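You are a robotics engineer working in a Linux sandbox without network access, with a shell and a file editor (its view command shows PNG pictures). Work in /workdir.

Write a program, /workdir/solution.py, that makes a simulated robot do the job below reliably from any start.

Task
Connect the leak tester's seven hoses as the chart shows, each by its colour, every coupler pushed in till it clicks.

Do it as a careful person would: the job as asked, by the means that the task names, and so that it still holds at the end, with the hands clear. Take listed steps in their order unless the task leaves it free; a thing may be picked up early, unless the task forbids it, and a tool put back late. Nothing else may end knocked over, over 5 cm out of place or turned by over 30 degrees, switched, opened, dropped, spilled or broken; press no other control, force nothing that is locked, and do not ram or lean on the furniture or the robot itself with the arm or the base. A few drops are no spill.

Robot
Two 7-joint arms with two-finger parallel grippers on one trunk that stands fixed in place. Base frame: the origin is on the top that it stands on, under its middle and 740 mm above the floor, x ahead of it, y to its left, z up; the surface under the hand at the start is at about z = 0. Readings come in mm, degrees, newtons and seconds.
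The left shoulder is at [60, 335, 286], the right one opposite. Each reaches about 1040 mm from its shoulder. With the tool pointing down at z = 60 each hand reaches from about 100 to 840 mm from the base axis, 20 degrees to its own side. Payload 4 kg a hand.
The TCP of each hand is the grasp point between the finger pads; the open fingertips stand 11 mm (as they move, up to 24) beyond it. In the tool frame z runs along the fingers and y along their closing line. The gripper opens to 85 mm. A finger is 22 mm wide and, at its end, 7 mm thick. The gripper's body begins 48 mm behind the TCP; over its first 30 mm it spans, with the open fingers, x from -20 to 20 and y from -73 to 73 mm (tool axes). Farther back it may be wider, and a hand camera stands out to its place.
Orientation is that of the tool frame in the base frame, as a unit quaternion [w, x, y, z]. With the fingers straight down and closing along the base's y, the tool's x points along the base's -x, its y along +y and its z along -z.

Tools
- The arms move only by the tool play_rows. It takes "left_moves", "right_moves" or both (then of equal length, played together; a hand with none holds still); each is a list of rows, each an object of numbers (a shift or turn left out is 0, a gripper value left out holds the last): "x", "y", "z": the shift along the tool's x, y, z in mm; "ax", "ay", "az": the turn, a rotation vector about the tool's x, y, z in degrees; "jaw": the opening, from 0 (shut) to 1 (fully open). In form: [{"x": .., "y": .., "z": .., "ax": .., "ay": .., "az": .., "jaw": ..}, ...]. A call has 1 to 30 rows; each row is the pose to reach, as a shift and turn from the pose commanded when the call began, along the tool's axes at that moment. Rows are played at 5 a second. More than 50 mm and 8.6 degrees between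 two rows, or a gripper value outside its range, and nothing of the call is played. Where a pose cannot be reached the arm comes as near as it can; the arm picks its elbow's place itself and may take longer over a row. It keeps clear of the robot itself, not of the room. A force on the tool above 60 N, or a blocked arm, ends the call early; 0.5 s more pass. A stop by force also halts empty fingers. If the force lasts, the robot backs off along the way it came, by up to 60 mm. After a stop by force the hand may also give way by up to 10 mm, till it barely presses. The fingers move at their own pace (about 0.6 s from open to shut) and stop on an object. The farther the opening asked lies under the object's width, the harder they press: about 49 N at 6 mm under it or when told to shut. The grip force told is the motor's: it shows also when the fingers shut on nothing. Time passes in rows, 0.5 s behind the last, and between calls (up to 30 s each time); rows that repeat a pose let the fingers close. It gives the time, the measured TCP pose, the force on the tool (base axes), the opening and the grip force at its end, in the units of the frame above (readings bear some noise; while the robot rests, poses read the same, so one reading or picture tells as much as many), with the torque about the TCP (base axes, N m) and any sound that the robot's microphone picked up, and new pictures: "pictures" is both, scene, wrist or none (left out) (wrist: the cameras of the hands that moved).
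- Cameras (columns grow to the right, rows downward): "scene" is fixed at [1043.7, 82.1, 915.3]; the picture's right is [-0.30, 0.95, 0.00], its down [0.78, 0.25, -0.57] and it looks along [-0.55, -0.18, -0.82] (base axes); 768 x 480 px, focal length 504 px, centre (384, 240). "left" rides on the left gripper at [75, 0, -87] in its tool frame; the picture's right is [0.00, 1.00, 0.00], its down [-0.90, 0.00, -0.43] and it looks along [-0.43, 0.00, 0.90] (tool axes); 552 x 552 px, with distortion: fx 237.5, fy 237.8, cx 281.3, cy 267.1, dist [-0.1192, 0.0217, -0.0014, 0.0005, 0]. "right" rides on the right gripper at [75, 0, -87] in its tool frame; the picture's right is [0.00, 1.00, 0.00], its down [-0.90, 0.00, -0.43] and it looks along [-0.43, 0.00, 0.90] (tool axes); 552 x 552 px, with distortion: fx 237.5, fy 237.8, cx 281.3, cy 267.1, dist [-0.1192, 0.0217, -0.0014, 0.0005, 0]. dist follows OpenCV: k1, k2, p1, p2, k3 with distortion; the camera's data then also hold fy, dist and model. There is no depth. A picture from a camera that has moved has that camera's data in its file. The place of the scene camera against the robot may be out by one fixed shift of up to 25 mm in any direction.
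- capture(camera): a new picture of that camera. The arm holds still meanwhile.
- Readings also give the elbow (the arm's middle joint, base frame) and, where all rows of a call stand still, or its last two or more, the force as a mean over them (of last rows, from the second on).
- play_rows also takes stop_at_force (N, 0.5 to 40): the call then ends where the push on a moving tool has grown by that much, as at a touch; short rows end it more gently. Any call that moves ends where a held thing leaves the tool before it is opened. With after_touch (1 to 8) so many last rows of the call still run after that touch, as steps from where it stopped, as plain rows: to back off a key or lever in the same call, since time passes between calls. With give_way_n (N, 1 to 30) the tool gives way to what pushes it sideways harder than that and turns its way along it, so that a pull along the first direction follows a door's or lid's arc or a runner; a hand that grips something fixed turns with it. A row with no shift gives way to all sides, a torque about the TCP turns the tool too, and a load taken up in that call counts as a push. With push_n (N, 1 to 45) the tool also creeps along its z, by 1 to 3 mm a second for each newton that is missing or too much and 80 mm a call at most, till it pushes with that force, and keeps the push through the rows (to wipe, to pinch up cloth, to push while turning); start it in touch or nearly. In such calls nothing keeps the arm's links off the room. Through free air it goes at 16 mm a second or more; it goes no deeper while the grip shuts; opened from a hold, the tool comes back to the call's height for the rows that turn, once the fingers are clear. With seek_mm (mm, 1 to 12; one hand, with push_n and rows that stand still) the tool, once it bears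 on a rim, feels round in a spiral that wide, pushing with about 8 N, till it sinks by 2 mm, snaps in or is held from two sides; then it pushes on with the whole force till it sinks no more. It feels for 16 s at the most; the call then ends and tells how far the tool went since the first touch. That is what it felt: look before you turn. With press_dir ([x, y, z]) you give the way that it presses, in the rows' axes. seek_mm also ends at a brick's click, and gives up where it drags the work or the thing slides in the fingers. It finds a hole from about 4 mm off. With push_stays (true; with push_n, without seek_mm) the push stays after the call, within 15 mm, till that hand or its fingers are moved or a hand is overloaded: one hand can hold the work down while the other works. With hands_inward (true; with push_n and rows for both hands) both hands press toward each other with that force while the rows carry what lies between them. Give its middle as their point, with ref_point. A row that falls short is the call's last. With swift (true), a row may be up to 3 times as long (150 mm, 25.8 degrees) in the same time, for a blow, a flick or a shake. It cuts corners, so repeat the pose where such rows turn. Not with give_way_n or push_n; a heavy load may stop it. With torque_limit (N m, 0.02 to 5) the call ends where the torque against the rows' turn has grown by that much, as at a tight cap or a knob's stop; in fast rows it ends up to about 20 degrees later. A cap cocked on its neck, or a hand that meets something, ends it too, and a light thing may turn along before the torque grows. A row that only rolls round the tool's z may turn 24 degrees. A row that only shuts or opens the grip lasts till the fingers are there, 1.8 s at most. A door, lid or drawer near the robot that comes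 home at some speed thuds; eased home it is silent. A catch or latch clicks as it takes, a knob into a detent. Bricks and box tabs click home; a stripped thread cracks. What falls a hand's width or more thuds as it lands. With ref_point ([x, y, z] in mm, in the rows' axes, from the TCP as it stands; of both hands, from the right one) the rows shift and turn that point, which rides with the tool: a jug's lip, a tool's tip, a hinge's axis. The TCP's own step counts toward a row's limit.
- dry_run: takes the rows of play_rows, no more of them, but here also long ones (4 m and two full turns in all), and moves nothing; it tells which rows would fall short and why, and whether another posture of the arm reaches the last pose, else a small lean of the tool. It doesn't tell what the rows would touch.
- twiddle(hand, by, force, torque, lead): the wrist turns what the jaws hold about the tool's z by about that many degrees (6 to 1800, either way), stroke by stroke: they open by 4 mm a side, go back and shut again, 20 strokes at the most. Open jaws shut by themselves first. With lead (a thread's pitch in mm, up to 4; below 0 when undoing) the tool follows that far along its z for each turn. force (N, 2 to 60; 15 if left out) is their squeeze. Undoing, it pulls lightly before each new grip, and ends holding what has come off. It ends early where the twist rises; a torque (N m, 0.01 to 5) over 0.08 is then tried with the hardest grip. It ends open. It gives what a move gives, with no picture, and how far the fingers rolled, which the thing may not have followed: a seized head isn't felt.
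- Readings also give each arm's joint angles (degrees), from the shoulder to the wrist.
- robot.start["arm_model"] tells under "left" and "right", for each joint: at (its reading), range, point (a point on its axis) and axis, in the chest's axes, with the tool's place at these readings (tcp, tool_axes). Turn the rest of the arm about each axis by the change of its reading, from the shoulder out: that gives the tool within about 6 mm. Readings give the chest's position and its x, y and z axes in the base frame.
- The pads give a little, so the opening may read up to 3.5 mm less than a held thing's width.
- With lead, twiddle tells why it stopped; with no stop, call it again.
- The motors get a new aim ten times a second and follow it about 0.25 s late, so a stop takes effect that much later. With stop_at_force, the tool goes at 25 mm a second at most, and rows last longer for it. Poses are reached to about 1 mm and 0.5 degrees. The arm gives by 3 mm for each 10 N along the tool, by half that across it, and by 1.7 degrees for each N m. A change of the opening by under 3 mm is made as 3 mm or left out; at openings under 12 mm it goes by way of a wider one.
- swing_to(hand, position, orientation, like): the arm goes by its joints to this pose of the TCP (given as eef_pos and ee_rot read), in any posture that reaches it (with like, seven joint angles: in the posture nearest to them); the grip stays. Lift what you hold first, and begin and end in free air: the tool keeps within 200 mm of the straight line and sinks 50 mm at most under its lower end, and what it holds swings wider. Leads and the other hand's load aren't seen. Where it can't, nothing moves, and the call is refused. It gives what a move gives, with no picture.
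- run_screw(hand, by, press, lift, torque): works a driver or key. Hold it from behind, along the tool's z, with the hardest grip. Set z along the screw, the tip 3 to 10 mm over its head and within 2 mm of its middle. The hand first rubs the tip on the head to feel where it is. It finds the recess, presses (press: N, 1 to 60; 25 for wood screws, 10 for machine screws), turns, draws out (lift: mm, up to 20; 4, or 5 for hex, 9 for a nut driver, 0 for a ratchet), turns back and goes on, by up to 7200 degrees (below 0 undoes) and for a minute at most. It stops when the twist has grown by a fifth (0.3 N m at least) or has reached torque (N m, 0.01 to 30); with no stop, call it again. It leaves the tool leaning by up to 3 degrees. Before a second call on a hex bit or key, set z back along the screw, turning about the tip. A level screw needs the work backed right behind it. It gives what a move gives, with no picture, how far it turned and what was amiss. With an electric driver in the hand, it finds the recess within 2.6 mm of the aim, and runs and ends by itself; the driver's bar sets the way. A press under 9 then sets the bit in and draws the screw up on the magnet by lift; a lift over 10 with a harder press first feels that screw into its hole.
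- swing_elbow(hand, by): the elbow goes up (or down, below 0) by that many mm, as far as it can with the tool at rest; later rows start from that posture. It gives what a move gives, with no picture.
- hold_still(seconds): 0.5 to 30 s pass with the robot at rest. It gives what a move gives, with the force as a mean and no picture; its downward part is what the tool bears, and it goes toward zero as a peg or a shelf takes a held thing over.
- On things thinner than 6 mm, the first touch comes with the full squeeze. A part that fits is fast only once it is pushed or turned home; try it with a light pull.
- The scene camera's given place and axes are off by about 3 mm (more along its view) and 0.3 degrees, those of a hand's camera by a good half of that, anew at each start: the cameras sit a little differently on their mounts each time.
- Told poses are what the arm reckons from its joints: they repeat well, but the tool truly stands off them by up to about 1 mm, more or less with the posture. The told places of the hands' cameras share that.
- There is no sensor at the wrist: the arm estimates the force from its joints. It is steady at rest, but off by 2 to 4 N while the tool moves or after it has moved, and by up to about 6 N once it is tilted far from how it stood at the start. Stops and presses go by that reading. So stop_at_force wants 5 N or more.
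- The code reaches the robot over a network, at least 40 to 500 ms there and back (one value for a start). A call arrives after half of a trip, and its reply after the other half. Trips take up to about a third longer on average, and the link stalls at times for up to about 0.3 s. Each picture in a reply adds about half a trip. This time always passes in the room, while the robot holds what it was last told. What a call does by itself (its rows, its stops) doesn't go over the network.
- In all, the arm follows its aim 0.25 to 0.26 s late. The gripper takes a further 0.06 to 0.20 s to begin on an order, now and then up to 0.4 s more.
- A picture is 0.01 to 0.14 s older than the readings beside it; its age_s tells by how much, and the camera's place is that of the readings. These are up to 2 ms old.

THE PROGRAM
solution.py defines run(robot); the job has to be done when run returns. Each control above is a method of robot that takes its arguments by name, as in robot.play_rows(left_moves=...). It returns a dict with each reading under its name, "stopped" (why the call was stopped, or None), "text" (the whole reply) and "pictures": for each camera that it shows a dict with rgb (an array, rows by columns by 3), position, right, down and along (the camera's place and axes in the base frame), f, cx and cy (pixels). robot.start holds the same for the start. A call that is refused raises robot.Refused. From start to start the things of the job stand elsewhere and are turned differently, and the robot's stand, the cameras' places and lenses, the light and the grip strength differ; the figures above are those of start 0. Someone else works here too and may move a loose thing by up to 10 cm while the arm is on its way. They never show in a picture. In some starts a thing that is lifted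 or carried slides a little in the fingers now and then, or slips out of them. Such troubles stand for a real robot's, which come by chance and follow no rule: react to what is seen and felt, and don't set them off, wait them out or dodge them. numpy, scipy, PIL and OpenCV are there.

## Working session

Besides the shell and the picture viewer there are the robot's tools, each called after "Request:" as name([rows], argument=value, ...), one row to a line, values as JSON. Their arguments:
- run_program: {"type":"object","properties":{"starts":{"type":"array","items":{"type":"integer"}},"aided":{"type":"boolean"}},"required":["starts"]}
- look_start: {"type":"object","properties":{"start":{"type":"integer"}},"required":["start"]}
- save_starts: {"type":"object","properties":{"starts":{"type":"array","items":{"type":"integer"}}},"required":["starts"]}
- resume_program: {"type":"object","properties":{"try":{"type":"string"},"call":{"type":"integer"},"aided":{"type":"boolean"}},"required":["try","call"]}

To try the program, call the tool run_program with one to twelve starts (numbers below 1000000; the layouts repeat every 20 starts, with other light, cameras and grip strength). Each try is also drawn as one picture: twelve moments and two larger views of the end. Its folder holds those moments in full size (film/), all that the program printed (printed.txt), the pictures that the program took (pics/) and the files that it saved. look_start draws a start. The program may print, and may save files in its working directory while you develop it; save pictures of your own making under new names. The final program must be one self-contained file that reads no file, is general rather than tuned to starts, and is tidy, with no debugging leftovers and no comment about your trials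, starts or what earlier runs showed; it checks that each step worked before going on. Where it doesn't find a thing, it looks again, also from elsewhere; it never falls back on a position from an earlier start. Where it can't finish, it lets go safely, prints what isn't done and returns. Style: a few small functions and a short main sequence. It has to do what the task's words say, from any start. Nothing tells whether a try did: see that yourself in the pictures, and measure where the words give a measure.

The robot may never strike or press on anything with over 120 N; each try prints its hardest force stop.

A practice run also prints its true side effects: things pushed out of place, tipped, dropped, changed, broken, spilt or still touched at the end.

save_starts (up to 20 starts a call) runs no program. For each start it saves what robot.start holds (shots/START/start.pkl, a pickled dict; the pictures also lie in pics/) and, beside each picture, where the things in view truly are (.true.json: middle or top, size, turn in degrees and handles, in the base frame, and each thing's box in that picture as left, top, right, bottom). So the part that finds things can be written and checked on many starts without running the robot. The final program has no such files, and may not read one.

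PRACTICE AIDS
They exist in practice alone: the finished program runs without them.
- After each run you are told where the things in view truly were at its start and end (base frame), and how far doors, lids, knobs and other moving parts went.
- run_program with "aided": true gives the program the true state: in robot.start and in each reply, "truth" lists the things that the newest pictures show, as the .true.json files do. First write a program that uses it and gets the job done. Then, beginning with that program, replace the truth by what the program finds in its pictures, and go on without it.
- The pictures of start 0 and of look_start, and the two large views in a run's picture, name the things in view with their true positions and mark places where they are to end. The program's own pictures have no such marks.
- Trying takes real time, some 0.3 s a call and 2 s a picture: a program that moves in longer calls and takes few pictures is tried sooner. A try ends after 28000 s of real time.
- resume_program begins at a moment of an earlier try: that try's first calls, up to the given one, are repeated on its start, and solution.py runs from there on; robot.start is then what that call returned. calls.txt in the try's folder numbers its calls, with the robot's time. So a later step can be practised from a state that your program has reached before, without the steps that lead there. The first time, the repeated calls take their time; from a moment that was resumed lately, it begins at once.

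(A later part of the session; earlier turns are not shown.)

View /workdir/runs/010_start4/film.png

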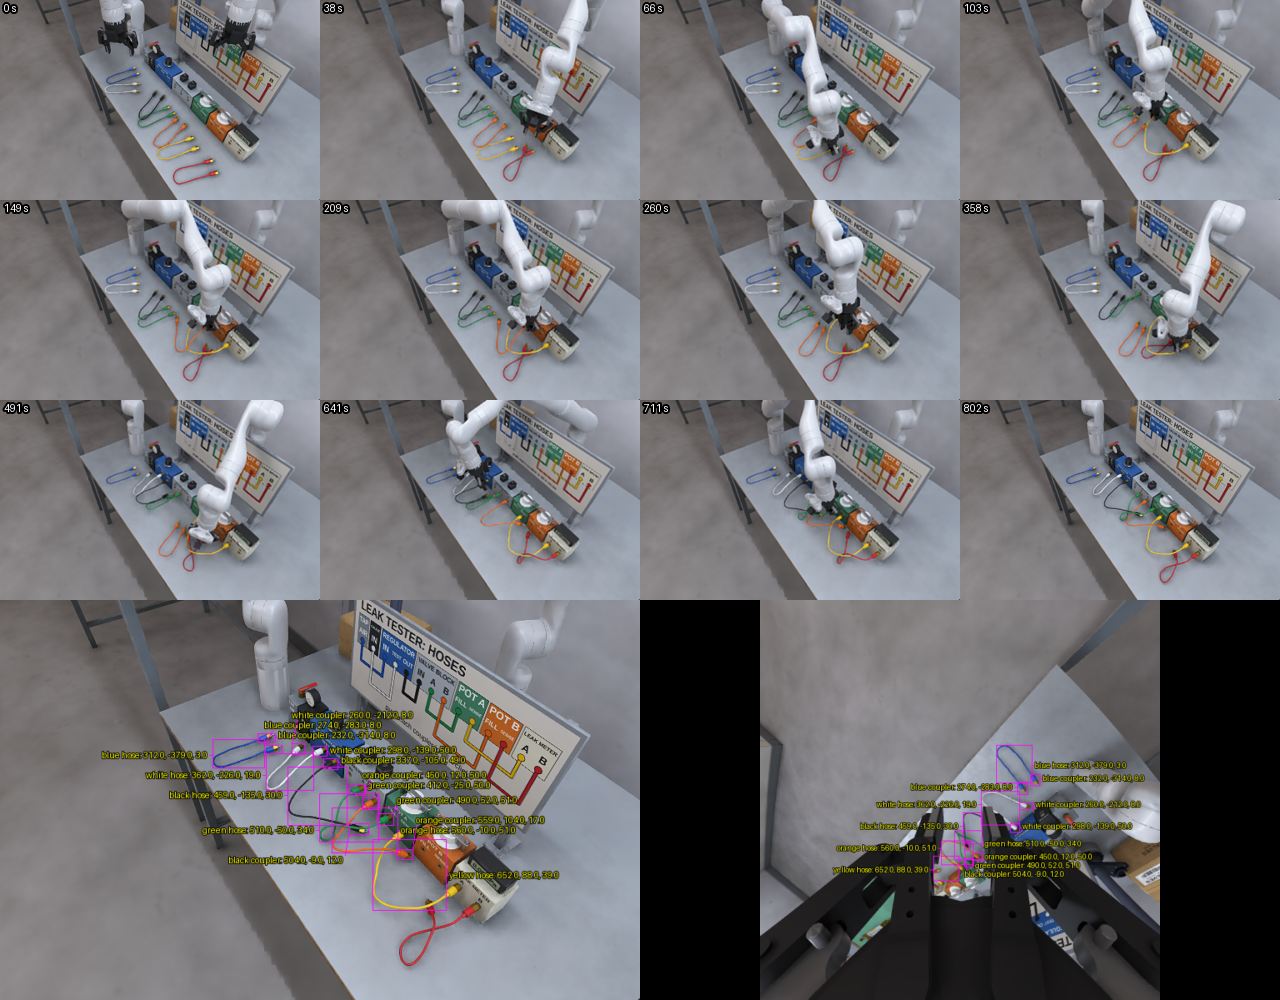

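```bash
cd /workdir; ls; wc -l src/*; cat build.sh; cat src/a_base.py src/b_see.py
```

```text
__pycache__
build.sh
caps.py
dev.py
fake.py
head.py
kin.py
layouts.pkl
lib.py
mont.py
p1.py
p2.py
p3.py
p4.py
p5.py
p6.py
p7.py
p8.py
pics
runs
shots
solution.py
src
start0
t1.py
t2.py
t3.py
t4.py
t5.py
t6.py
t7.py
t8.py
t9.py
v
   63 src/a_base.py
  172 src/b_see.py
  200 src/c_arm.py
  239 src/d_job.py
   34 src/x_log.py
   21 src/x_survey.py
  729 total
#!/bin/bash
cd /workdir; cat src/a_base.py src/b_see.py src/c_arm.py src/d_job.py ${1:+src/$1.py} > solution.py; python -m py_compile solution.py && wc -l solution.py
"""Connects the leak tester's seven hoses.

Lengths are in mm, angles in degrees, poses are 4 x 4 matrices in the base frame.
Bench frame: origin on the table under the first port, x out of the tester's face, y along the ports, z up.
Coupler frame: origin on its axis where the sleeve is gripped, x toward the hose.
"""
import cv2
import numpy as np
from numpy.linalg import inv, norm
from scipy.ndimage import percentile_filter
from scipy.spatial.transform import Rotation

X, Y, Z = np.eye(3)

# The tester, in the bench frame.
PORTS = np.array([(0, y, 50) for y in (0, 58, 116, 168, 220, 278, 330, 382, 440, 492, 550, 602, 660, 712)], float)
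MODULES = {"blue": (90, 246), "green": (414, 518), "orange": (524, 628)}
FIXTURES = np.array([[(-70, -26, 0), (0, 738, 100)],        # body
                     [(-70, -26, 0), (-22, 738, 138)],      # fittings on top
                     [(-48, 35, 0), (-27, 81, 153)],        # gauge
                     [(-175, 50, 0), (-155, 662, 392)]])    # chart


class Setback(Exception):
    """A step did not work; the job goes on from a new look."""


# ---------------------------------------------------------------- geometry

def unit(v):
    return v / norm(v, axis=-1, keepdims=True)


def grid(*axes):
    """All combinations of the given values, one per row."""
    return np.stack(np.meshgrid(*axes, indexing="ij"), -1).reshape(-1, len(axes)).astype(float)


def pose(position=(0, 0, 0), rotation=np.eye(3)):
    position = np.asarray(position, float)
    result = np.tile(np.eye(4), np.broadcast_shapes(position.shape[:-1], rotation.shape[:-2]) + (1, 1))
    result[..., :3, :3], result[..., :3, 3] = rotation, position
    return result


def shift(axis, length):
    return pose(np.multiply.outer(length, axis))


def turn(axis, angle):
    cross = np.cross(np.eye(3), axis)
    angle = np.radians(angle)[..., None, None]
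    return pose(rotation=np.eye(3) + np.sin(angle) * cross + (1 - np.cos(angle)) * cross @ cross)


def apply(frame, points):
    return points @ frame[..., :3, :3].swapaxes(-1, -2) + frame[..., None, :3, 3]


def leaning(twist, roll, pitch):
    """The tool pointing down in a frame, its camera on the +x side, then leant over and twisted."""
    return turn(Z, twist) @ turn(X, roll) @ turn(Y, pitch) @ turn(X, 180)


# ---------------------------------------------------------------- seeing

class View:
    """A picture with its camera."""

    def __init__(self, picture):
        self.rgb = picture["rgb"].astype(np.float32)
        self.pose = pose(picture["position"], np.c_[picture["right"], picture["down"], picture["along"]])
        self.focal = np.array([picture["f"], picture.get("fy", picture["f"])])
        self.centre = np.array([picture["cx"], picture["cy"]])
        self.dist = np.array(picture.get("dist", np.zeros(5)), float)

    def pixels(self, points):
        local = apply(inv(self.pose), points)
        x, y = np.moveaxis(local[..., :2] / local[..., 2:].clip(1), -1, 0).clip(-2, 2)
        k1, k2, p1, p2, k3 = self.dist
        r2 = x * x + y * y
        gain = 1 + r2 * (k1 + r2 * (k2 + r2 * k3))
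        bent = [x * gain + 2 * p1 * x * y + p2 * (r2 + 2 * x * x), y * gain + 2 * p2 * x * y + p1 * (r2 + 2 * y * y)]
        return (np.stack(bent, -1) * self.focal + self.centre).astype(np.float32)

    def sample(self, image, points):
        """The image's values at a 2-D array of points; 0 outside the picture."""
        return cv2.remap(image, self.pixels(points), None, cv2.INTER_LINEAR)


def module_colours(view):
    """How blue, green and orange each pixel is."""
    red, green, blue = np.moveaxis(cv2.GaussianBlur(view.rgb, (0, 0), 1), 2, 0)
    excess = [10 * np.minimum(blue - red, 1.5 * (blue - green)), 16 * np.minimum(green - red, 4 * (green - blue)),
              8 * np.minimum(red - blue, 1.6 * (red - green))]
    return (np.stack(excess, -1) / (red + green + blue + 40)[..., None] - .6).clip(0, 1)


def find_bench(views, guess=None):
    """The bench frame that lays the tester's coloured modules over the pictures, and how well it does."""
    points = np.array([(x, y, z) for y in np.arange(40, 700, 18.) for x, z in ((0, 20), (0, 80), (-12, 100), (-58, 100), (25, 0))])
    inside = [(low < points[:, 1]) & (points[:, 1] < high) & (points[:, 0] <= 0) for low, high in MODULES.values()]
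    weights, images = np.where(inside, 1, -.15).T, [module_colours(view) for view in views]

    def best(frames):
        scores = sum((view.sample(image, apply(frames, points)) * weights).sum((1, 2)) for view, image in zip(views, images))
        return frames[scores.argmax()], scores.max()

    middle = shift(Y, PORTS[:, 1].mean())
    if guess is None:
        places = pose(grid(range(200, 800, 25), range(-350, 350, 25), [0]))
        guess = max((best(places @ turn(Z, yaw) @ inv(middle)) for yaw in range(-120, 121, 6)), key=lambda b: b[1])[0]
    for size in (8, 4, 2, 1):
        x, y, yaw = size * grid(*[range(-3, 4)] * 3).T
        guess, score = best(guess @ middle @ shift(X, x) @ shift(Y, y) @ turn(Z, yaw / 5) @ inv(middle))
    return guess, score


def climb(score, frame, steps, rounds=3):
    """The frame near this one with the highest score; steps are along x, y, z, then about x, y, z."""
    moves = grid(*[(-step, 0, step) if step else [0] for step in steps])
    for scale in np.repeat(.5 ** np.arange(rounds), 2):
        frames = frame @ pose(scale * moves[:, :3], Rotation.from_rotvec(scale * moves[:, 3:], degrees=True).as_matrix())
        scores = score(frames)
        frame = frames[scores.argmax()]
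    return frame, scores.max()


HUES = {"red": (352, 15), "orange": (18, 9), "yellow": (45, 17), "green": (139, 30), "blue": (221, 25)}


class HandView(View):
    """A hand camera's picture, sorted into the hoses' colours; only what lies ahead of the fingers counts as seen."""

    def __init__(self, picture, bench):
        super().__init__(picture)
        self.seen = np.zeros(self.rgb.shape[:2], np.float32)
        self.seen[2:int(self.centre[1] + .08 * self.focal[1]), 2:-2] = 1
        table = apply(bench, grid(range(20, 280, 10), range(-150, 860, 10), [0]))[None]
        grey = np.median(self.sample(self.rgb, table)[self.sample(self.seen, table) > .9], 0)
        balanced = cv2.GaussianBlur(self.rgb / grey, (0, 0), .6)
        hue, vivid, value = np.moveaxis(cv2.cvtColor(balanced, cv2.COLOR_RGB2HSV), 2, 0)
        light = balanced.mean(2)
        around = cv2.resize(percentile_filter(light[2::4, 2::4], 70, 29), light.shape[::-1])
        headroom = (252 / grey.mean() / around - 1).clip(.05, .3)
        coloured = ramp(vivid, .2, .45) * ramp(value, .1, .25)
        self.maps = {name: coloured * ramp(np.abs((hue - middle + 180) % 360 - 180), width + 2, width - 2)
                     for name, (middle, width) in HUES.items()}
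        self.maps["white"] = (1 - coloured) * ramp((light / around - 1) / headroom, .15, .6)
        self.maps["black"] = (1 - coloured) * ramp(light / around, .55, .38)
        self.clutter = np.max(list(self.maps.values()), 0)
        self.light = light


def ramp(value, low, high):
    return ((value - low) / (high - low)).clip(0, 1)


def coupler_template(step):
    """Points over a coupler's outline: place along it, across it, height of its surface, and the part there."""
    along, across = grid(np.arange(-33 + step / 2, 23, step), np.arange(-12 + step / 2, 12, step)).T
    radius = np.interp(along, [-25.1, -25, 7, 7.1, 15], [0, 8, 8, 4.5, 3])
    inside = np.abs(across) < radius
    return along, across, np.sqrt((radius ** 2 - across ** 2).clip(0)), inside & (along > -13), inside & (along < -13)


def match(views, colour, frames, step=2):
    """How well a coupler of this colour at each frame explains the pictures, up to 1."""
    along, across, height, sleeve, nut = coupler_template(step)
    own = np.where(sleeve, 1, np.where(nut, -.5 * (colour != "yellow"), -.6)) / sleeve.sum()
    brass = np.where(nut, 1, np.where(sleeve, -.5 * (colour != "yellow"), -.6 * (along < -10))) / nut.sum()
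    total = 0
    for view in views:
        origin, axis = frames[:, None, :3, 3], frames[:, None, :3, 0]
        side = unit(np.cross(view.pose[:3, 3] - origin, axis))
        points = origin + along[:, None] * axis + across[:, None] * side + height[:, None] * np.cross(axis, side)
        pixels = view.pixels(points)
        first, second, seen = (cv2.remap(image, pixels, None, cv2.INTER_LINEAR)
                               for image in (view.maps[colour], view.maps["yellow"], view.seen))
        total = total + np.sqrt(((first * seen) @ own).clip(0) * ((second * seen) @ brass).clip(0))
    return (total / len(views)) ** (2 if colour == "yellow" else 1)


def find_couplers(view, bench, colour):
    """The frames of this colour's couplers that lie on the table."""
    spots = grid(range(10, 310, 4), range(-200, 920, 4), [8])
    disc = np.r_[grid((-4, 4), (-4, 4), [0]), grid((-6, 0, 6), [0], [0]), grid([0], (-6, 6), [0])]
    filled = view.sample(view.maps[colour] * view.seen, apply(bench, spots[:, None] + disc)).mean(1)
    spots = spots[np.argsort(-filled)[:min(120, 1 + (filled > .55).sum())]]
    frames = (bench @ pose(spots)[:, None] @ turn(Z, np.arange(0, 360, 18.)) @ shift(X, 3)).reshape(-1, 4, 4)
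    scores, found = match([view], colour, frames, 4), []
    for _ in range(4):
        if scores.max() < .15:
            break
        first = frames[scores.argmax()]
        found.append(climb(lambda tries: match([view], colour, tries), first, (2, 2, 0, 0, 0, 6)))
        scores[norm(apply(frames, -9 * X[None])[:, 0] - apply(found[-1][0], -9 * X[None]), axis=1) < 15] = 0
        scores[(frames == first).all((1, 2))] = 0
    return sorted(found, key=lambda entry: -entry[1])


def held_patch(view, frame):
    """The picture of a held coupler and the fingers beside it, at 4 pixels a mm; rows run along the coupler."""
    points = apply(frame, grid(np.arange(-30, 26, .25), np.arange(-20, 20.1, .25), [5]))
    return cv2.GaussianBlur(view.sample(view.rgb, points.reshape(-1, 161, 3)), (0, 0), 2)


def off_centre(patch):
    """How far to the side the camera shows the middle between the fingers."""
    edges = norm(np.gradient(np.sqrt(patch + 10), axis=1), axis=2)[70:190]
    edges = edges.clip(0, np.percentile(edges, 92))
    edges -= edges.mean()
    folds = np.arange(-20, 21)
    return folds[np.argmax([(edges[:, 20 + k:141 + k] * edges[:, 20 + k:141 + k][:, ::-1]).sum() for k in folds])] / 4


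def slid(before, after):
    """How far the coupler has moved between two patches of it, and how alike they are."""
    before, after = (patch / (patch.sum(2, keepdims=True) + 40) for patch in (before, after))
    alike = cv2.matchTemplate(after[:, 50:-50], before[32:-32, 50:-50], cv2.TM_CCOEFF_NORMED)
    return (alike.argmax() - 32) / 4, alike.max()


def find_port(view, frame):
    """The frame of the port near this one, from its dark hole in a brass ring, and how clearly that shows."""
    radius, angle = grid((1, 2.2, 4.4, 5.8, 6.4), np.radians(range(0, 360, 20))).T
    points = np.c_[0 * angle, radius * np.cos(angle), radius * np.sin(angle)]

    def ring(tries):
        brass, light = (view.sample(image, apply(tries, points)) for image in (view.maps["yellow"], view.light))
        rim, hole = light[:, radius > 4].mean(1), light[:, radius < 3].mean(1)
        return brass[:, radius > 5].mean(1) - brass[:, radius < 5].mean(1) + (rim - hole) / (rim + hole + .1)

    tries = frame @ pose(grid(range(-10, 11), range(-8, 9), [0]))
    return climb(ring, tries[ring(tries).argmax()], (.5, .5, 0, 0, 0, 0))
```

```bash
cd /workdir; cat src/c_arm.py src/d_job.py src/x_log.py
```

```text
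# ---------------------------------------------------------------- moving

UPPER_ARM, FOREARM, HAND = 420.8, 314.4, 309.5
SWIVELS = np.arange(-60, 61, 12)
HAND_BALLS = np.array([(0, 0, -100, 42), (0, 0, -150, 42), (0, 0, -200, 44), (0, 0, -255, 46), (80, 0, -97, 32),
                       (55, 0, -155, 32), (-36, 0, -92, 19), (-36, 0, -110, 19), (0, 48, -58, 22),
                       (0, -48, -58, 22), (0, 30, -25, 18), (0, -30, -25, 18)], float)


class Arm:
    """One arm: its kinematics, the room around it and its moves."""

    def __init__(self, cell, name):
        self.cell, self.name = cell, name
        model = cell.reading["arm_model"][name]
        chest = pose(cell.reading["chest position"], np.array(cell.reading["chest axes"]).T)
        self.zero, self.limits = np.array(model["at"]), np.array(model["range"])
        self.points = apply(chest, np.array(model["point"]))
        self.axes = unit(np.array(model["axis"]) @ chest[:3, :3].T)
        self.tool = chest @ pose(model["tcp"], np.array(model["tool_axes"]).T)
        self.shoulder = np.r_[self.points[0, :2], self.points[1, 2]]
        self.aim, self.parked = self.pose(), False

    def read(self, key):
        return np.array(self.cell.reading[f"{self.name}_{key}"], float)

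    def pose(self):
        return pose(self.read("eef_pos"), Rotation.from_quat(np.roll(self.read("ee_rot"), -1)).as_matrix())

    def forward(self, joints):
        """Joint points, joint axes and tool pose for each row of joint angles."""
        moved, points, axes = np.eye(4)[None].repeat(len(joints), 0), [], []
        for point, axis, angle in zip(self.points, self.axes, (joints - self.zero).T):
            points.append(moved[:, :3, :3] @ point + moved[:, :3, 3])
            axes.append(moved[:, :3, :3] @ axis)
            moved = moved @ pose(point) @ turn(axis, angle) @ pose(-point)
        return np.stack(points, 1), np.stack(axes, 1), moved @ self.tool

    def inverse(self, tools, swivels):
        """Joint angles for tool poses with the elbow swung so far from upright, and whether they reach them."""
        line = tools[:, :3, 3] - HAND * tools[:, :3, 2] - self.shoulder
        span = norm(line, axis=1, keepdims=True)
        length, line, swivels = span.clip(200, 730), line / span, np.radians(swivels)[:, None]
        along, up = (UPPER_ARM ** 2 - FOREARM ** 2 + length ** 2) / (2 * length), unit(Z - line[:, 2:] * line)
        side = np.cos(swivels) * up + np.sin(swivels) * np.cross(line, up)
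        elbow = along * line + np.sqrt(UPPER_ARM ** 2 - along ** 2) * side
        frame, joints, sense = np.eye(4), [], -np.sign(self.axes[0, 2])
        for link in (elbow, length * line - elbow, tools[:, :3, 2]):
            x, y, z = (link[:, None] @ frame[..., :3, :3])[:, 0].T
            spin, bend = np.degrees([np.arctan2(y, x), np.arctan2(np.hypot(x, y), z)])
            frame = frame @ turn(Z, spin) @ turn(Y, bend)
            joints += [sense * spin, bend]
        x, y, _ = (tools[:, None, :3, 0] @ frame[:, :3, :3])[:, 0].T
        joints = np.c_[-joints[0], np.stack(joints[1:], 1), sense * np.degrees(np.arctan2(-y, -x))]
        for _ in range(2):
            points, axes, got = self.forward(joints)
            slope = np.concatenate([np.cross(axes, got[:, None, :3, 3] - points) / HAND, axes], 2)
            error = np.c_[(tools - got)[:, :3, 3] / HAND, np.cross(got[:, :3, :3], tools[:, :3, :3], axis=1).sum(2) / 2]
            step = np.linalg.solve(slope.swapaxes(1, 2) @ slope + 1e-3 * np.eye(6), error[..., None])
            joints = joints + np.degrees(slope @ step)[..., 0]
        within = ((joints > self.limits[:, 0] + 2) & (joints < self.limits[:, 1] - 2)).all(1)
        return joints, within & (span == length)[:, 0]

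    def balls(self, joints):
        """Balls that enclose the arm and its hand, for each row of joint angles, and the tool poses."""
        points, axes, tools = self.forward(joints)
        links = [(points[:, k] + t * (points[:, k + 2] - points[:, k]), radius)
                 for k, radius in ((1, 54), (3, 50)) for t in np.linspace(.25, 1, 6)]
        hinges = [(points[:, k] + side * axes[:, k], 52) for k in (3, 5) for side in (-22, 22)]
        centres, radii = zip(*links, *hinges)
        centres = np.concatenate([np.stack(centres, 1), apply(tools, HAND_BALLS[:, :3])], 1)
        return centres, np.r_[radii, HAND_BALLS[:, 3]], tools

    def room(self, joints, floor=None):
        """The least gap to the tester, the table and the robot; with a floor, also the fingertips' gap to it."""
        centres, radii, tools = self.balls(joints)
        local = apply(inv(self.cell.bench), centres)
        gaps = [norm(np.maximum(0, np.maximum(low - local, local - high)), axis=-1) for low, high in FIXTURES]
        gaps += [local[..., 2], norm(centres[..., :2], axis=-1) - 45]
        for arm in self.cell.arms:
            column = np.c_[np.tile(arm.shoulder[:2], (centres[..., 0].size, 1)), centres[..., 2].clip(0, 290).ravel()]
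            gap = norm(centres - column.reshape(centres.shape), axis=-1) - 65
            gap[:, :6] += 500 * (arm is self)
            gaps.append(gap)
        gap = (np.min(gaps, 0) - radii).min(1)
        if floor is not None:
            tips = apply(inv(self.cell.bench) @ tools, np.array([[0, 0, 15.]]))
            near = [norm(np.maximum(0, np.maximum(low - tips, tips - high)), axis=-1) - 25 for low, high in FIXTURES]
            gap = np.minimum(gap, np.min(near + [tips[..., 2] - floor], 0)[:, 0])
            others, sizes, _ = self.other.balls(self.other.read("joint angles")[None])
            apart = norm(centres[:, :, None] - others[0, ::2], axis=-1) - radii[:, None] - sizes[::2]
            gap = np.minimum(gap, apart.min((1, 2)) - 40)
        return gap

    @property
    def other(self):
        return next(arm for arm in self.cell.arms if arm is not self)

    def posture(self, tools):
        """For each sequence of tool poses: the cost of the best posture that serves it, and its first joint angles."""
        shape = (len(tools), len(SWIVELS), tools.shape[1])
        swivels = np.broadcast_to(SWIVELS[:, None], shape).ravel()
        joints, reached = self.inverse(np.broadcast_to(tools[:, None], shape + (4, 4)).reshape(-1, 4, 4), swivels)
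        gap = np.full(len(joints), -1.)
        gap[reached] = self.room(joints[reached])
        cost = np.where(gap > 0, 6 * np.exp(-gap / 8), np.inf) + (swivels / 45) ** 2
        cost += np.exp((12 - joints[:, [3, 5]]).clip(max=30) / 6).sum(1) + (np.abs(joints[:, [4, 6]]) / 140).sum(1) ** 2
        cost = cost.reshape(shape).max(2)
        return cost.min(1), joints.reshape(shape + (7,))[np.arange(len(tools)), cost.argmin(1), 0]

    def route(self, goal, floor):
        """Joint-space corners of a clear way from the present posture to the goal."""
        start, random = self.read("joint angles"), np.random.default_rng(0)
        needed = min(12, self.room(np.array([start, goal]), floor).min() - 3)
        if self.room(np.linspace(start, goal, 40), floor).min() > needed:
            return np.array([start, goal])
        best, spread = np.linspace(start, goal, 4), np.array([0, 1, 1, 0])[:, None] * (10 + np.abs(goal - start) / 6)
        for attempt in range(20):
            ways = (best + spread * random.normal(size=(80, 4, 7)) * random.uniform(0, 1.5, (80, 1, 1)))
            ways = np.r_[best[None], ways.clip(*self.limits.T)]
            steps = np.linspace(ways[:, :-1], ways[:, 1:], 14, axis=2)
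            lack = (needed - self.room(steps.reshape(-1, 7), floor)).clip(0).reshape(len(ways), -1)
            pick = (10 * lack.sum(1) + norm(np.diff(ways, axis=1), axis=2).sum(1)).argmin()
            best = ways[pick]
            if attempt >= 3 and not lack[pick].any():
                return best
        raise Setback(f"no clear way for the {self.name} arm")

    def swing(self, tool, like=None):
        """One swing to a tool pose, in the posture nearest to these joint angles or to the present ones."""
        orientation = np.roll(Rotation.from_matrix(tool[:3, :3]).as_quat(), 1)
        like = self.read("joint angles") if like is None else like
        stopped = self.cell.call("swing_to", hand=self.name, position=tool[:3, 3].tolist(),
                                 orientation=orientation.tolist(), like=like.tolist())["stopped"]
        self.aim = self.pose() if stopped else tool
        if stopped:
            raise Setback(f"the {self.name} arm was stopped: {stopped}")

    def travel(self, goal, floor=70, tool=None):
        """Goes by a clear way to these joint angles, or to a tool pose close to them."""
        corners = self.route(goal, floor)
        stops = np.array([stop for a, b in zip(corners, corners[1:])
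                          for stop in np.linspace(a, b, 2 + int(np.abs(b - a)[:6].max() / 60))[1:]])
        tools = self.forward(stops)[2]
        tools[-1] = tools[-1] if tool is None else tool
        for aim, stop in zip(tools, stops):
            self.swing(aim, stop)

    def go(self, *tools):
        """Goes to the first tool pose, in a posture that also serves the others."""
        cost, joints = self.posture(np.array([tools]))
        if np.isinf(cost[0]):
            raise Setback(f"out of the {self.name} arm's reach")
        self.other.park()
        self.parked = False
        self.travel(joints[0], tool=tools[0])

    def park(self):
        """Folds the arm up over its own shoulder."""
        if not self.parked:
            self.travel(np.array([-20, -5, 0, 72, 0, 100, self.read("joint angles")[6]]))
            self.parked = True

    def play(self, rows, **options):
        stopped = self.cell.call("play_rows", **{f"{self.name}_moves": rows}, **options)["stopped"]
        if stopped or "push_n" in options:
            self.aim = self.pose()
        return not stopped

    def slide(self, tool, step=25, **options):
        """Moves in a straight line; tells whether it got there without a stop."""
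        change, self.aim = inv(self.aim) @ tool, tool
        change = np.r_[change[:3, 3], Rotation.from_matrix(change[:3, :3]).as_rotvec(degrees=True)]
        count = min(30, 1 + int(max(norm(change[:3]) / step, norm(change[3:]) / 6)))
        rows = np.linspace(0, change, count + 1)[1:].tolist()
        return self.play([dict(zip(("x", "y", "z", "ax", "ay", "az"), row)) for row in rows], **options)

    def jaws(self, opening):
        self.play([{"jaw": opening / 85}])

    def look(self):
        return HandView(self.cell.call("capture", camera=self.name)["pictures"][self.name], self.cell.bench)


class Cell:
    """The robot, its latest reading and where the bench stands."""

    def __init__(self, robot):
        self.robot, self.reading, self.bench, self.clicks = robot, robot.start, np.eye(4), 0
        self.arms = [Arm(self, name) for name in ("left", "right")]

    def call(self, control, **arguments):
        try:
            reply = getattr(self.robot, control)(**arguments)
        except self.robot.Refused as refusal:
            raise Setback(str(refusal)) from None
        self.reading = {**self.reading, **reply}
        self.clicks += any(line.startswith("heard") and "snap" in line for line in reply["text"].splitlines())
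        return self.reading

# ---------------------------------------------------------------- choosing

CHART = {"blue": (0, 2), "white": (1, 3), "black": (4, 5), "green": (6, 8), "orange": (7, 10), "yellow": (9, 12),
         "red": (11, 13)}
AXIS_HEIGHT, NOSE, NIPPLE = 8, 37, 12     # of a coupler: axis over the table, tip ahead of the grip, travel till home
FINGERTIP, OPENING, HOVER, STANDOFF = 23.5, 30, 80, 22


def grips(twists, rolls, pitches):
    """Tool poses in a lying coupler's frame, the fingertips just over the table; also their openings and costs."""
    twist, roll, pitch = grid(twists, rolls, pitches).T
    lean, askew = leaning(twist, roll, pitch), np.abs(np.sin(np.radians(twist)))
    opening = OPENING + 28 * askew
    lowest = FINGERTIP * lean[:, 2, 2] - 11 * np.abs(lean[:, 2, 0]) - (opening / 2 + 7) * np.abs(lean[:, 2, 1])
    cost = 4 * askew ** 2 + (np.abs(twist) > 90) + (roll / 5) ** 2 + np.abs(pitch - 10) / 12
    return lean @ shift(Z, (1.2 - AXIS_HEIGHT - lowest) / lean[:, 2, 2]), opening, cost


def with_hover(tools):
    return np.stack([tools @ shift(Z, -HOVER), tools], -3)


def crowding(view, tools, opening):
    """How much lies where the fingers would come down and shut."""
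    x, side, part = grid(range(-12, 13, 3), (-1, 1), np.linspace(0, 1, 6)).T
    y = side * (11.5 + part * (np.reshape(opening, (-1, 1)) / 2 - 3))
    points = apply(tools, np.stack(np.broadcast_arrays(x, y, FINGERTIP - 3), -1))
    return view.sample(view.clutter * view.seen, points).mean(1)


def plan_plug(arm, port, holds):
    """For each way of holding: the cost of plugging into the port, and the best roll about the port's axis."""
    rolls = np.arange(-40, 41, 10.)
    ends = arm.cell.bench @ pose(PORTS[port] + [(NOSE + STANDOFF, 0, 35), (NOSE - NIPPLE, 0, 0)])
    tools = ends @ (turn(X, rolls)[:, None] @ holds[:, None, None])
    cost = arm.posture(tools.reshape(-1, 2, 4, 4))[0].reshape(len(holds), -1) + (rolls / 20) ** 2
    return cost.min(1), rolls[cost.argmin(1)]


def plan_grip(cell, view, frame, port):
    """The arm, grip and opening to take a coupler with, and whether it can go from that grip into its port."""
    for direct, (holds, openings, costs) in ((True, grips([0], (-4, 0, 4), (0, 5, 10, 15))),
                                             (False, grips((-40, -20, 0, 20, 40, 140, 160, 180, 200, 220), (-6, 0, 6), range(-50, 51, 10)))):
        costs = costs + 10 * crowding(view, frame @ holds, openings)
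        costs = np.array([costs + arm.posture(with_hover(frame @ holds))[0] + 2 * arm.parked
                          + (plan_plug(arm, port, holds)[0] if direct else 0) for arm in cell.arms])
        arm, grip = np.unravel_index(costs.argmin(), costs.shape)
        note("plan", direct, cell.arms[arm].name, costs.min(1), tool_angles(holds[grip]))
        if np.isfinite(costs.min()):
            return cell.arms[arm], holds[grip], openings[grip], direct
    raise Setback("a coupler lies out of reach")


def survey(cell, x, y):
    """A picture of the table round this spot, by the arm that gets there most easily."""
    twist, roll, pitch = grid((-30, 0, 30), range(-45, 46, 15), (-30, -15, 0, 15)).T
    tools = cell.bench @ pose((x, y, 0)) @ leaning(twist, roll, pitch) @ shift(Z, -180)
    costs = np.array([arm.posture(tools[:, None])[0] + (twist / 30) ** 2 + (roll / 20) ** 2 + (pitch / 20) ** 2
                      + 4 * arm.parked for arm in cell.arms])
    arm, tool = np.unravel_index(costs.argmin(), costs.shape)
    cell.arms[arm].go(tools[tool])
    return cell.arms[arm].look()


def choose(cell, vacant, setbacks):
    """The loose coupler to take next: its colour, frame and port, and the picture that shows it."""
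    first = min(vacant, key=lambda colour: 2 * setbacks[colour] - PORTS[vacant[colour][-1], 1] / 100)
    middle = PORTS[list(CHART[first]), 1].mean()
    for x, y in ((95, middle - 20), (170, middle - 20), (95, middle - 200), (95, middle + 160)):
        view = survey(cell, x, np.clip(y, -20, 740))
        loose = [(colour, frame, apply(inv(cell.bench), frame[None, :3, 3])[0]) for colour, ports in vacant.items()
                 for frame, score in find_couplers(view, cell.bench, colour)[:len(ports)] if score > .45]
        options = []
        for colour, frame, place in loose:
            pair = [other[1] for name, _, other in loose if name == colour]
            port = vacant[colour][-1 if place[1] > np.mean(pair if len(pair) > 1 else PORTS[vacant[colour], 1]) else 0]
            covered = sum(np.exp(-((other[1] - PORTS[port, 1]) / 28) ** 2) for _, _, other in loose if other is not place)
            crowded = crowding(view, frame @ grips([0], [0], [10])[0], OPENING)[0]
            options.append((2 * setbacks[colour] - place[1] / 100 + 2 * covered + 12 * crowded, colour, frame, port))
            note("  loose", colour, place, round(yaw_of(inv(cell.bench) @ frame)), port, np.array([covered, crowded, options[-1][0]]).round(2).tolist())
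        if options:
            return *min(options, key=lambda option: option[0])[1:], view
    setbacks[first] += 1
    raise Setback(f"no loose {first} coupler in sight")


# ---------------------------------------------------------------- handling

def holding(arm):
    return arm.read("finger_force") > 15 and arm.read("opening") > 4


def take(arm, colour, frame, grip, opening):
    """Grips the coupler; gives its frame as the shut fingers have set it."""
    arm.go(*with_hover(frame @ grip))
    arm.jaws(opening)
    view = arm.look()
    near = [found for found, score in find_couplers(view, arm.cell.bench, colour)
            if score > .45 and norm((found - frame)[:3, 3]) < 20 and found[:3, 0] @ frame[:3, 0] > .9]
    note("hover", [((inv(frame) @ f)[:2, 3], round(yaw_of(inv(frame) @ f)), float(round(s, 2))) for f, s in find_couplers(view, arm.cell.bench, colour)][:2])
    if not near:
        raise Setback(f"the {colour} coupler is no longer where it was")
    along, across, narrower = grid((-5, -2, 0, 2, 5), (-2, 0, 2), (0, 4, 8)).T
    tools = near[0] @ shift(X, along) @ shift(Y, across) @ grip
    cost = 20 * crowding(view, tools, opening - narrower) + (along / 5) ** 2 + (np.abs(across) + narrower / 2) ** 2 / 16
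    best = cost.argmin()
    note("grip", along[best], across[best], narrower[best], cost.min().round(2))
    note_truth(arm, colour, near[0])
    if narrower[best]:
        arm.jaws(opening - narrower[best])
    arm.swing(tools[best] @ shift(Z, -55))
    arm.slide(tools[best], 5, stop_at_force=12)
    if (arm.pose() - tools[best])[2, 3] > 2.5:
        raise Setback(f"something is in the way beside the {colour} coupler")
    arm.jaws(0)
    if not 13.5 < arm.read("opening") < 17.5:
        raise Setback(f"the fingers did not shut on the {colour} coupler alone")
    x, y, _ = arm.pose()[:3, :3].T
    axis = unit(np.cross(y, Z))
    axis *= np.sign(axis @ frame[:3, 0])
    origin = near[0][:3, 3] - ((near[0] - arm.pose())[:3, 3] @ y) * y
    return pose(origin, np.c_[axis, np.cross(Z, axis), Z])


def line_up(arm, port, hold, gripped):
    """Brings the held coupler in front of its port; gives the port's frame as seen past the coupler."""
    cell, ahead = arm.cell, shift(X, NOSE + STANDOFF) @ hold
    frame = cell.bench @ pose(PORTS[port])
    arm.go(shift(Z, 35) @ frame @ ahead, frame @ shift(X, -STANDOFF - NIPPLE) @ ahead)
    for _ in range(3):
        arm.swing(frame @ ahead)
        view = arm.look()
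        patch = held_patch(view, arm.pose() @ inv(gripped.hold))
        moved, alike = slid(gripped.patch, patch)
        note("held", off_centre(gripped.patch), off_centre(patch), moved, round(alike, 2), arm.read("opening"))
        if not holding(arm) or abs(moved) > 2 or alike < .5:
            raise Setback("the coupler has slid in the fingers")
        view.pose = pose(-off_centre(patch) * (arm.pose() @ inv(gripped.hold))[:3, 1]) @ view.pose
        found, score = find_port(view, frame)
        note("port", (inv(frame) @ found)[:2, 3], round(score, 2))
        aside = abs((inv(frame) @ found)[1, 3])
        if score > .35:
            frame, cell.bench = found, found @ pose(-PORTS[port])
        if score > .35 and aside < 3:
            break
    return frame


def plug(arm, frame, hold):
    """Feels for the hole, then pushes the coupler in till it clicks."""
    clicks = arm.cell.clicks
    for y, z in ((0, 0), (0, 3), (0, -3), (2.5, 0), (-2.5, 0)):
        before = frame @ pose((NOSE + 5, y, z)) @ hold
        arm.swing(before)
        note("before", y, z, (inv(frame) @ arm.pose() @ inv(hold))[1:3, 3], force_in(arm))
        arm.slide(frame @ pose((NOSE - 2, y, z)) @ hold, 3)
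        for force in (12, 28, 45):
            arm.play([{}] * 3, push_n=force, press_dir=(-hold[0, :3]).tolist())
            depth = NOSE - (inv(frame) @ arm.pose() @ inv(hold))[0, 3]
            note("push", force, round(depth, 1), (inv(frame) @ arm.pose() @ inv(hold))[1:3, 3], force_in(arm), arm.cell.clicks > clicks)
            if arm.cell.clicks > clicks:
                return
            if depth < 2:
                break
        arm.slide(before, 5)
    raise Setback("the coupler did not click in")


def let_go(arm):
    """Opens the fingers and draws the hand back."""
    arm.jaws(OPENING)
    arm.slide(arm.pose() @ shift(Z, -HOVER))


def lay_down(arm, view, hold, port):
    """Lays the held coupler on a free spot near its port, from which it can be taken and plugged in."""
    cell = arm.cell
    x, y, yaw = grid(range(70, 150, 20), PORTS[port, 1] + np.arange(-140, 141, 20), (-30, 0, 30)).T
    frames = cell.bench @ pose(np.c_[x, y, 0 * x + AXIS_HEIGHT]) @ turn(Z, yaw)
    around = apply(frames, grid(range(-36, 30, 6), range(-24, 25, 6), [-5]))
    cost = 20 * view.sample(view.clutter * view.seen, around).mean(1) + 2 * view.sample(1 - view.seen, around).mean(1)
    cost += np.abs(y - PORTS[port, 1]) / 100 + np.abs(yaw) / 60 + np.abs(x - 90) / 60
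    cost += arm.posture(with_hover(frames @ hold))[0]
    cost += np.min([each.posture(with_hover(frames @ grip))[0] for each in cell.arms for grip in grips([0], [0], (0, 10))[0]], 0)
    tool = frames[cost.argmin()] @ hold
    note("lay down", x[cost.argmin()], y[cost.argmin()], yaw[cost.argmin()], cost.min().round(1))
    arm.slide(shift(Z, max(0, 85 - (arm.pose() @ inv(hold))[2, 3])) @ arm.pose())
    arm.go(shift(Z, HOVER) @ tool, tool)
    arm.slide(shift(Z, 25) @ tool)
    arm.slide(shift(Z, 2) @ tool, 5, stop_at_force=20)


def connect_next(cell, vacant, setbacks):
    """Takes one loose coupler and plugs it in, or lays it where it can be taken better."""
    colour, frame, port, view = choose(cell, vacant, setbacks)
    note("== chosen", colour, port, cell.reading["time"])
    setbacks[colour] += 1
    arm, grip, opening, direct = plan_grip(cell, view, frame, port)
    try:
        frame = take(arm, colour, frame, grip, opening)
        hold = inv(frame) @ arm.pose()
        try:
            if direct:
                import types
                gripped = types.SimpleNamespace(hold=hold, patch=held_patch(arm.look(), frame))
                arm.slide(shift(Z, HOVER) @ arm.aim)
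                roll = plan_plug(arm, port, hold[None])[1][0]
                plug(arm, line_up(arm, port, turn(X, roll) @ hold, gripped), turn(X, roll) @ hold)
                vacant[colour].remove(port)
                setbacks[colour] = 0
                if not vacant[colour]:
                    del vacant[colour]
                return
            setbacks[colour] -= 1
        except Setback as setback:
            print(setback)
        if holding(arm):
            lay_down(arm, view, hold, port)
    finally:
        let_go(arm)


def run(robot):
    cell = Cell(robot)
    views = {name: View(picture) for name, picture in robot.start["pictures"].items()}
    cell.bench = find_bench(views.values())[0]
    cell.bench = find_bench([views["left"], views["right"]], cell.bench)[0]
    vacant, setbacks = {colour: list(ports) for colour, ports in CHART.items()}, dict.fromkeys(CHART, 0)
    for _ in range(20):
        if not vacant:
            break
        try:
            connect_next(cell, vacant, setbacks)
        except Setback as setback:
            print(setback)
    for arm in cell.arms:
        arm.park()
    print("not connected:", vacant)

import pickle,time,os
np.set_printoptions(precision=1,suppress=True,linewidth=200)
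NOTES=open('notes.txt','w')
_print=print
def print(*a,file=None,**k):
    k['flush']=True
    if file is None and isinstance(a[0],(Setback,str)) and not str(a[0]).startswith(('[','  truth')): _print(*a,**k)
    _print(*a,file=file or NOTES,**k)
def note(*a): _print(*[str(x).replace('array','') for x in a],file=NOTES,flush=True)
def yaw_of(f): return np.degrees(np.arctan2(f[1,0],f[0,0]))
def tool_angles(h): return Rotation.from_matrix((h@turn(X,180))[:3,:3]).as_euler('ZXY',degrees=True).round()
def force_in(arm): return arm.read('contact_force')@arm.cell.bench[:3,:3]
def note_truth(arm,colour,f):
    T=[t for t in arm.cell.reading.get('truth') or [] if t['name']==colour+' coupler']
    if T:
        t=min(T,key=lambda t:norm(t['centre']-f[:3,3]));g=pose(t['centre'])@turn(Z,t['yaw']-90)@shift(X,11);e=inv(g)@f
        print('  truth err',e[:3,3],round(yaw_of(e)),'tilt',t.get('tilt'),'z',t['centre'][2])
_call=Cell.call
LOG=[];CALLS=open('log.txt','w') if __name__!='solution' or 1 else None
def _logged(self,c,**k):
    try: r=_call(self,c,**k)
    except Setback as e:
        print(len(LOG),'REFUSED',c,e,file=CALLS,flush=True);raise
    LOG.append((c,k,{a:b for a,b in r.items() if a not in('pictures','arm_model')},self.bench))
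    n=k.get('hand') or k.get('camera') or [a for a in k if a.endswith('moves')][0][:-6]
    if n=='scene': return r
    extra=[l for l in r['text'].split('\n') if not l.startswith(('left_','right_','time','chest','right j','left j'))]
    print(len(LOG),c[:5],n[0],r['time'],apply(inv(self.bench),np.array([r[n+'_eef_pos']]))[0],np.round(r[n+'_joint angles']).astype(int),np.array(r[n+'_contact_force'])@self.bench[:3,:3],r[n+'_opening'],(r['stopped'] or '')[:70],[e for e in extra if not e.startswith('stopped')] if c!='capture' else '',file=CALLS,flush=True)
    if c=='capture':
        pickle.dump(dict(pic=r['pictures'][n],bench=self.bench,truth=r.get('truth'),tool=[a for a in self.arms if a.name==n][0].pose()),open('cap%03d.pkl'%len(LOG),'wb'))
        print('[%d]'%len(LOG),end=' ')
    return r
Cell.call=_logged
```

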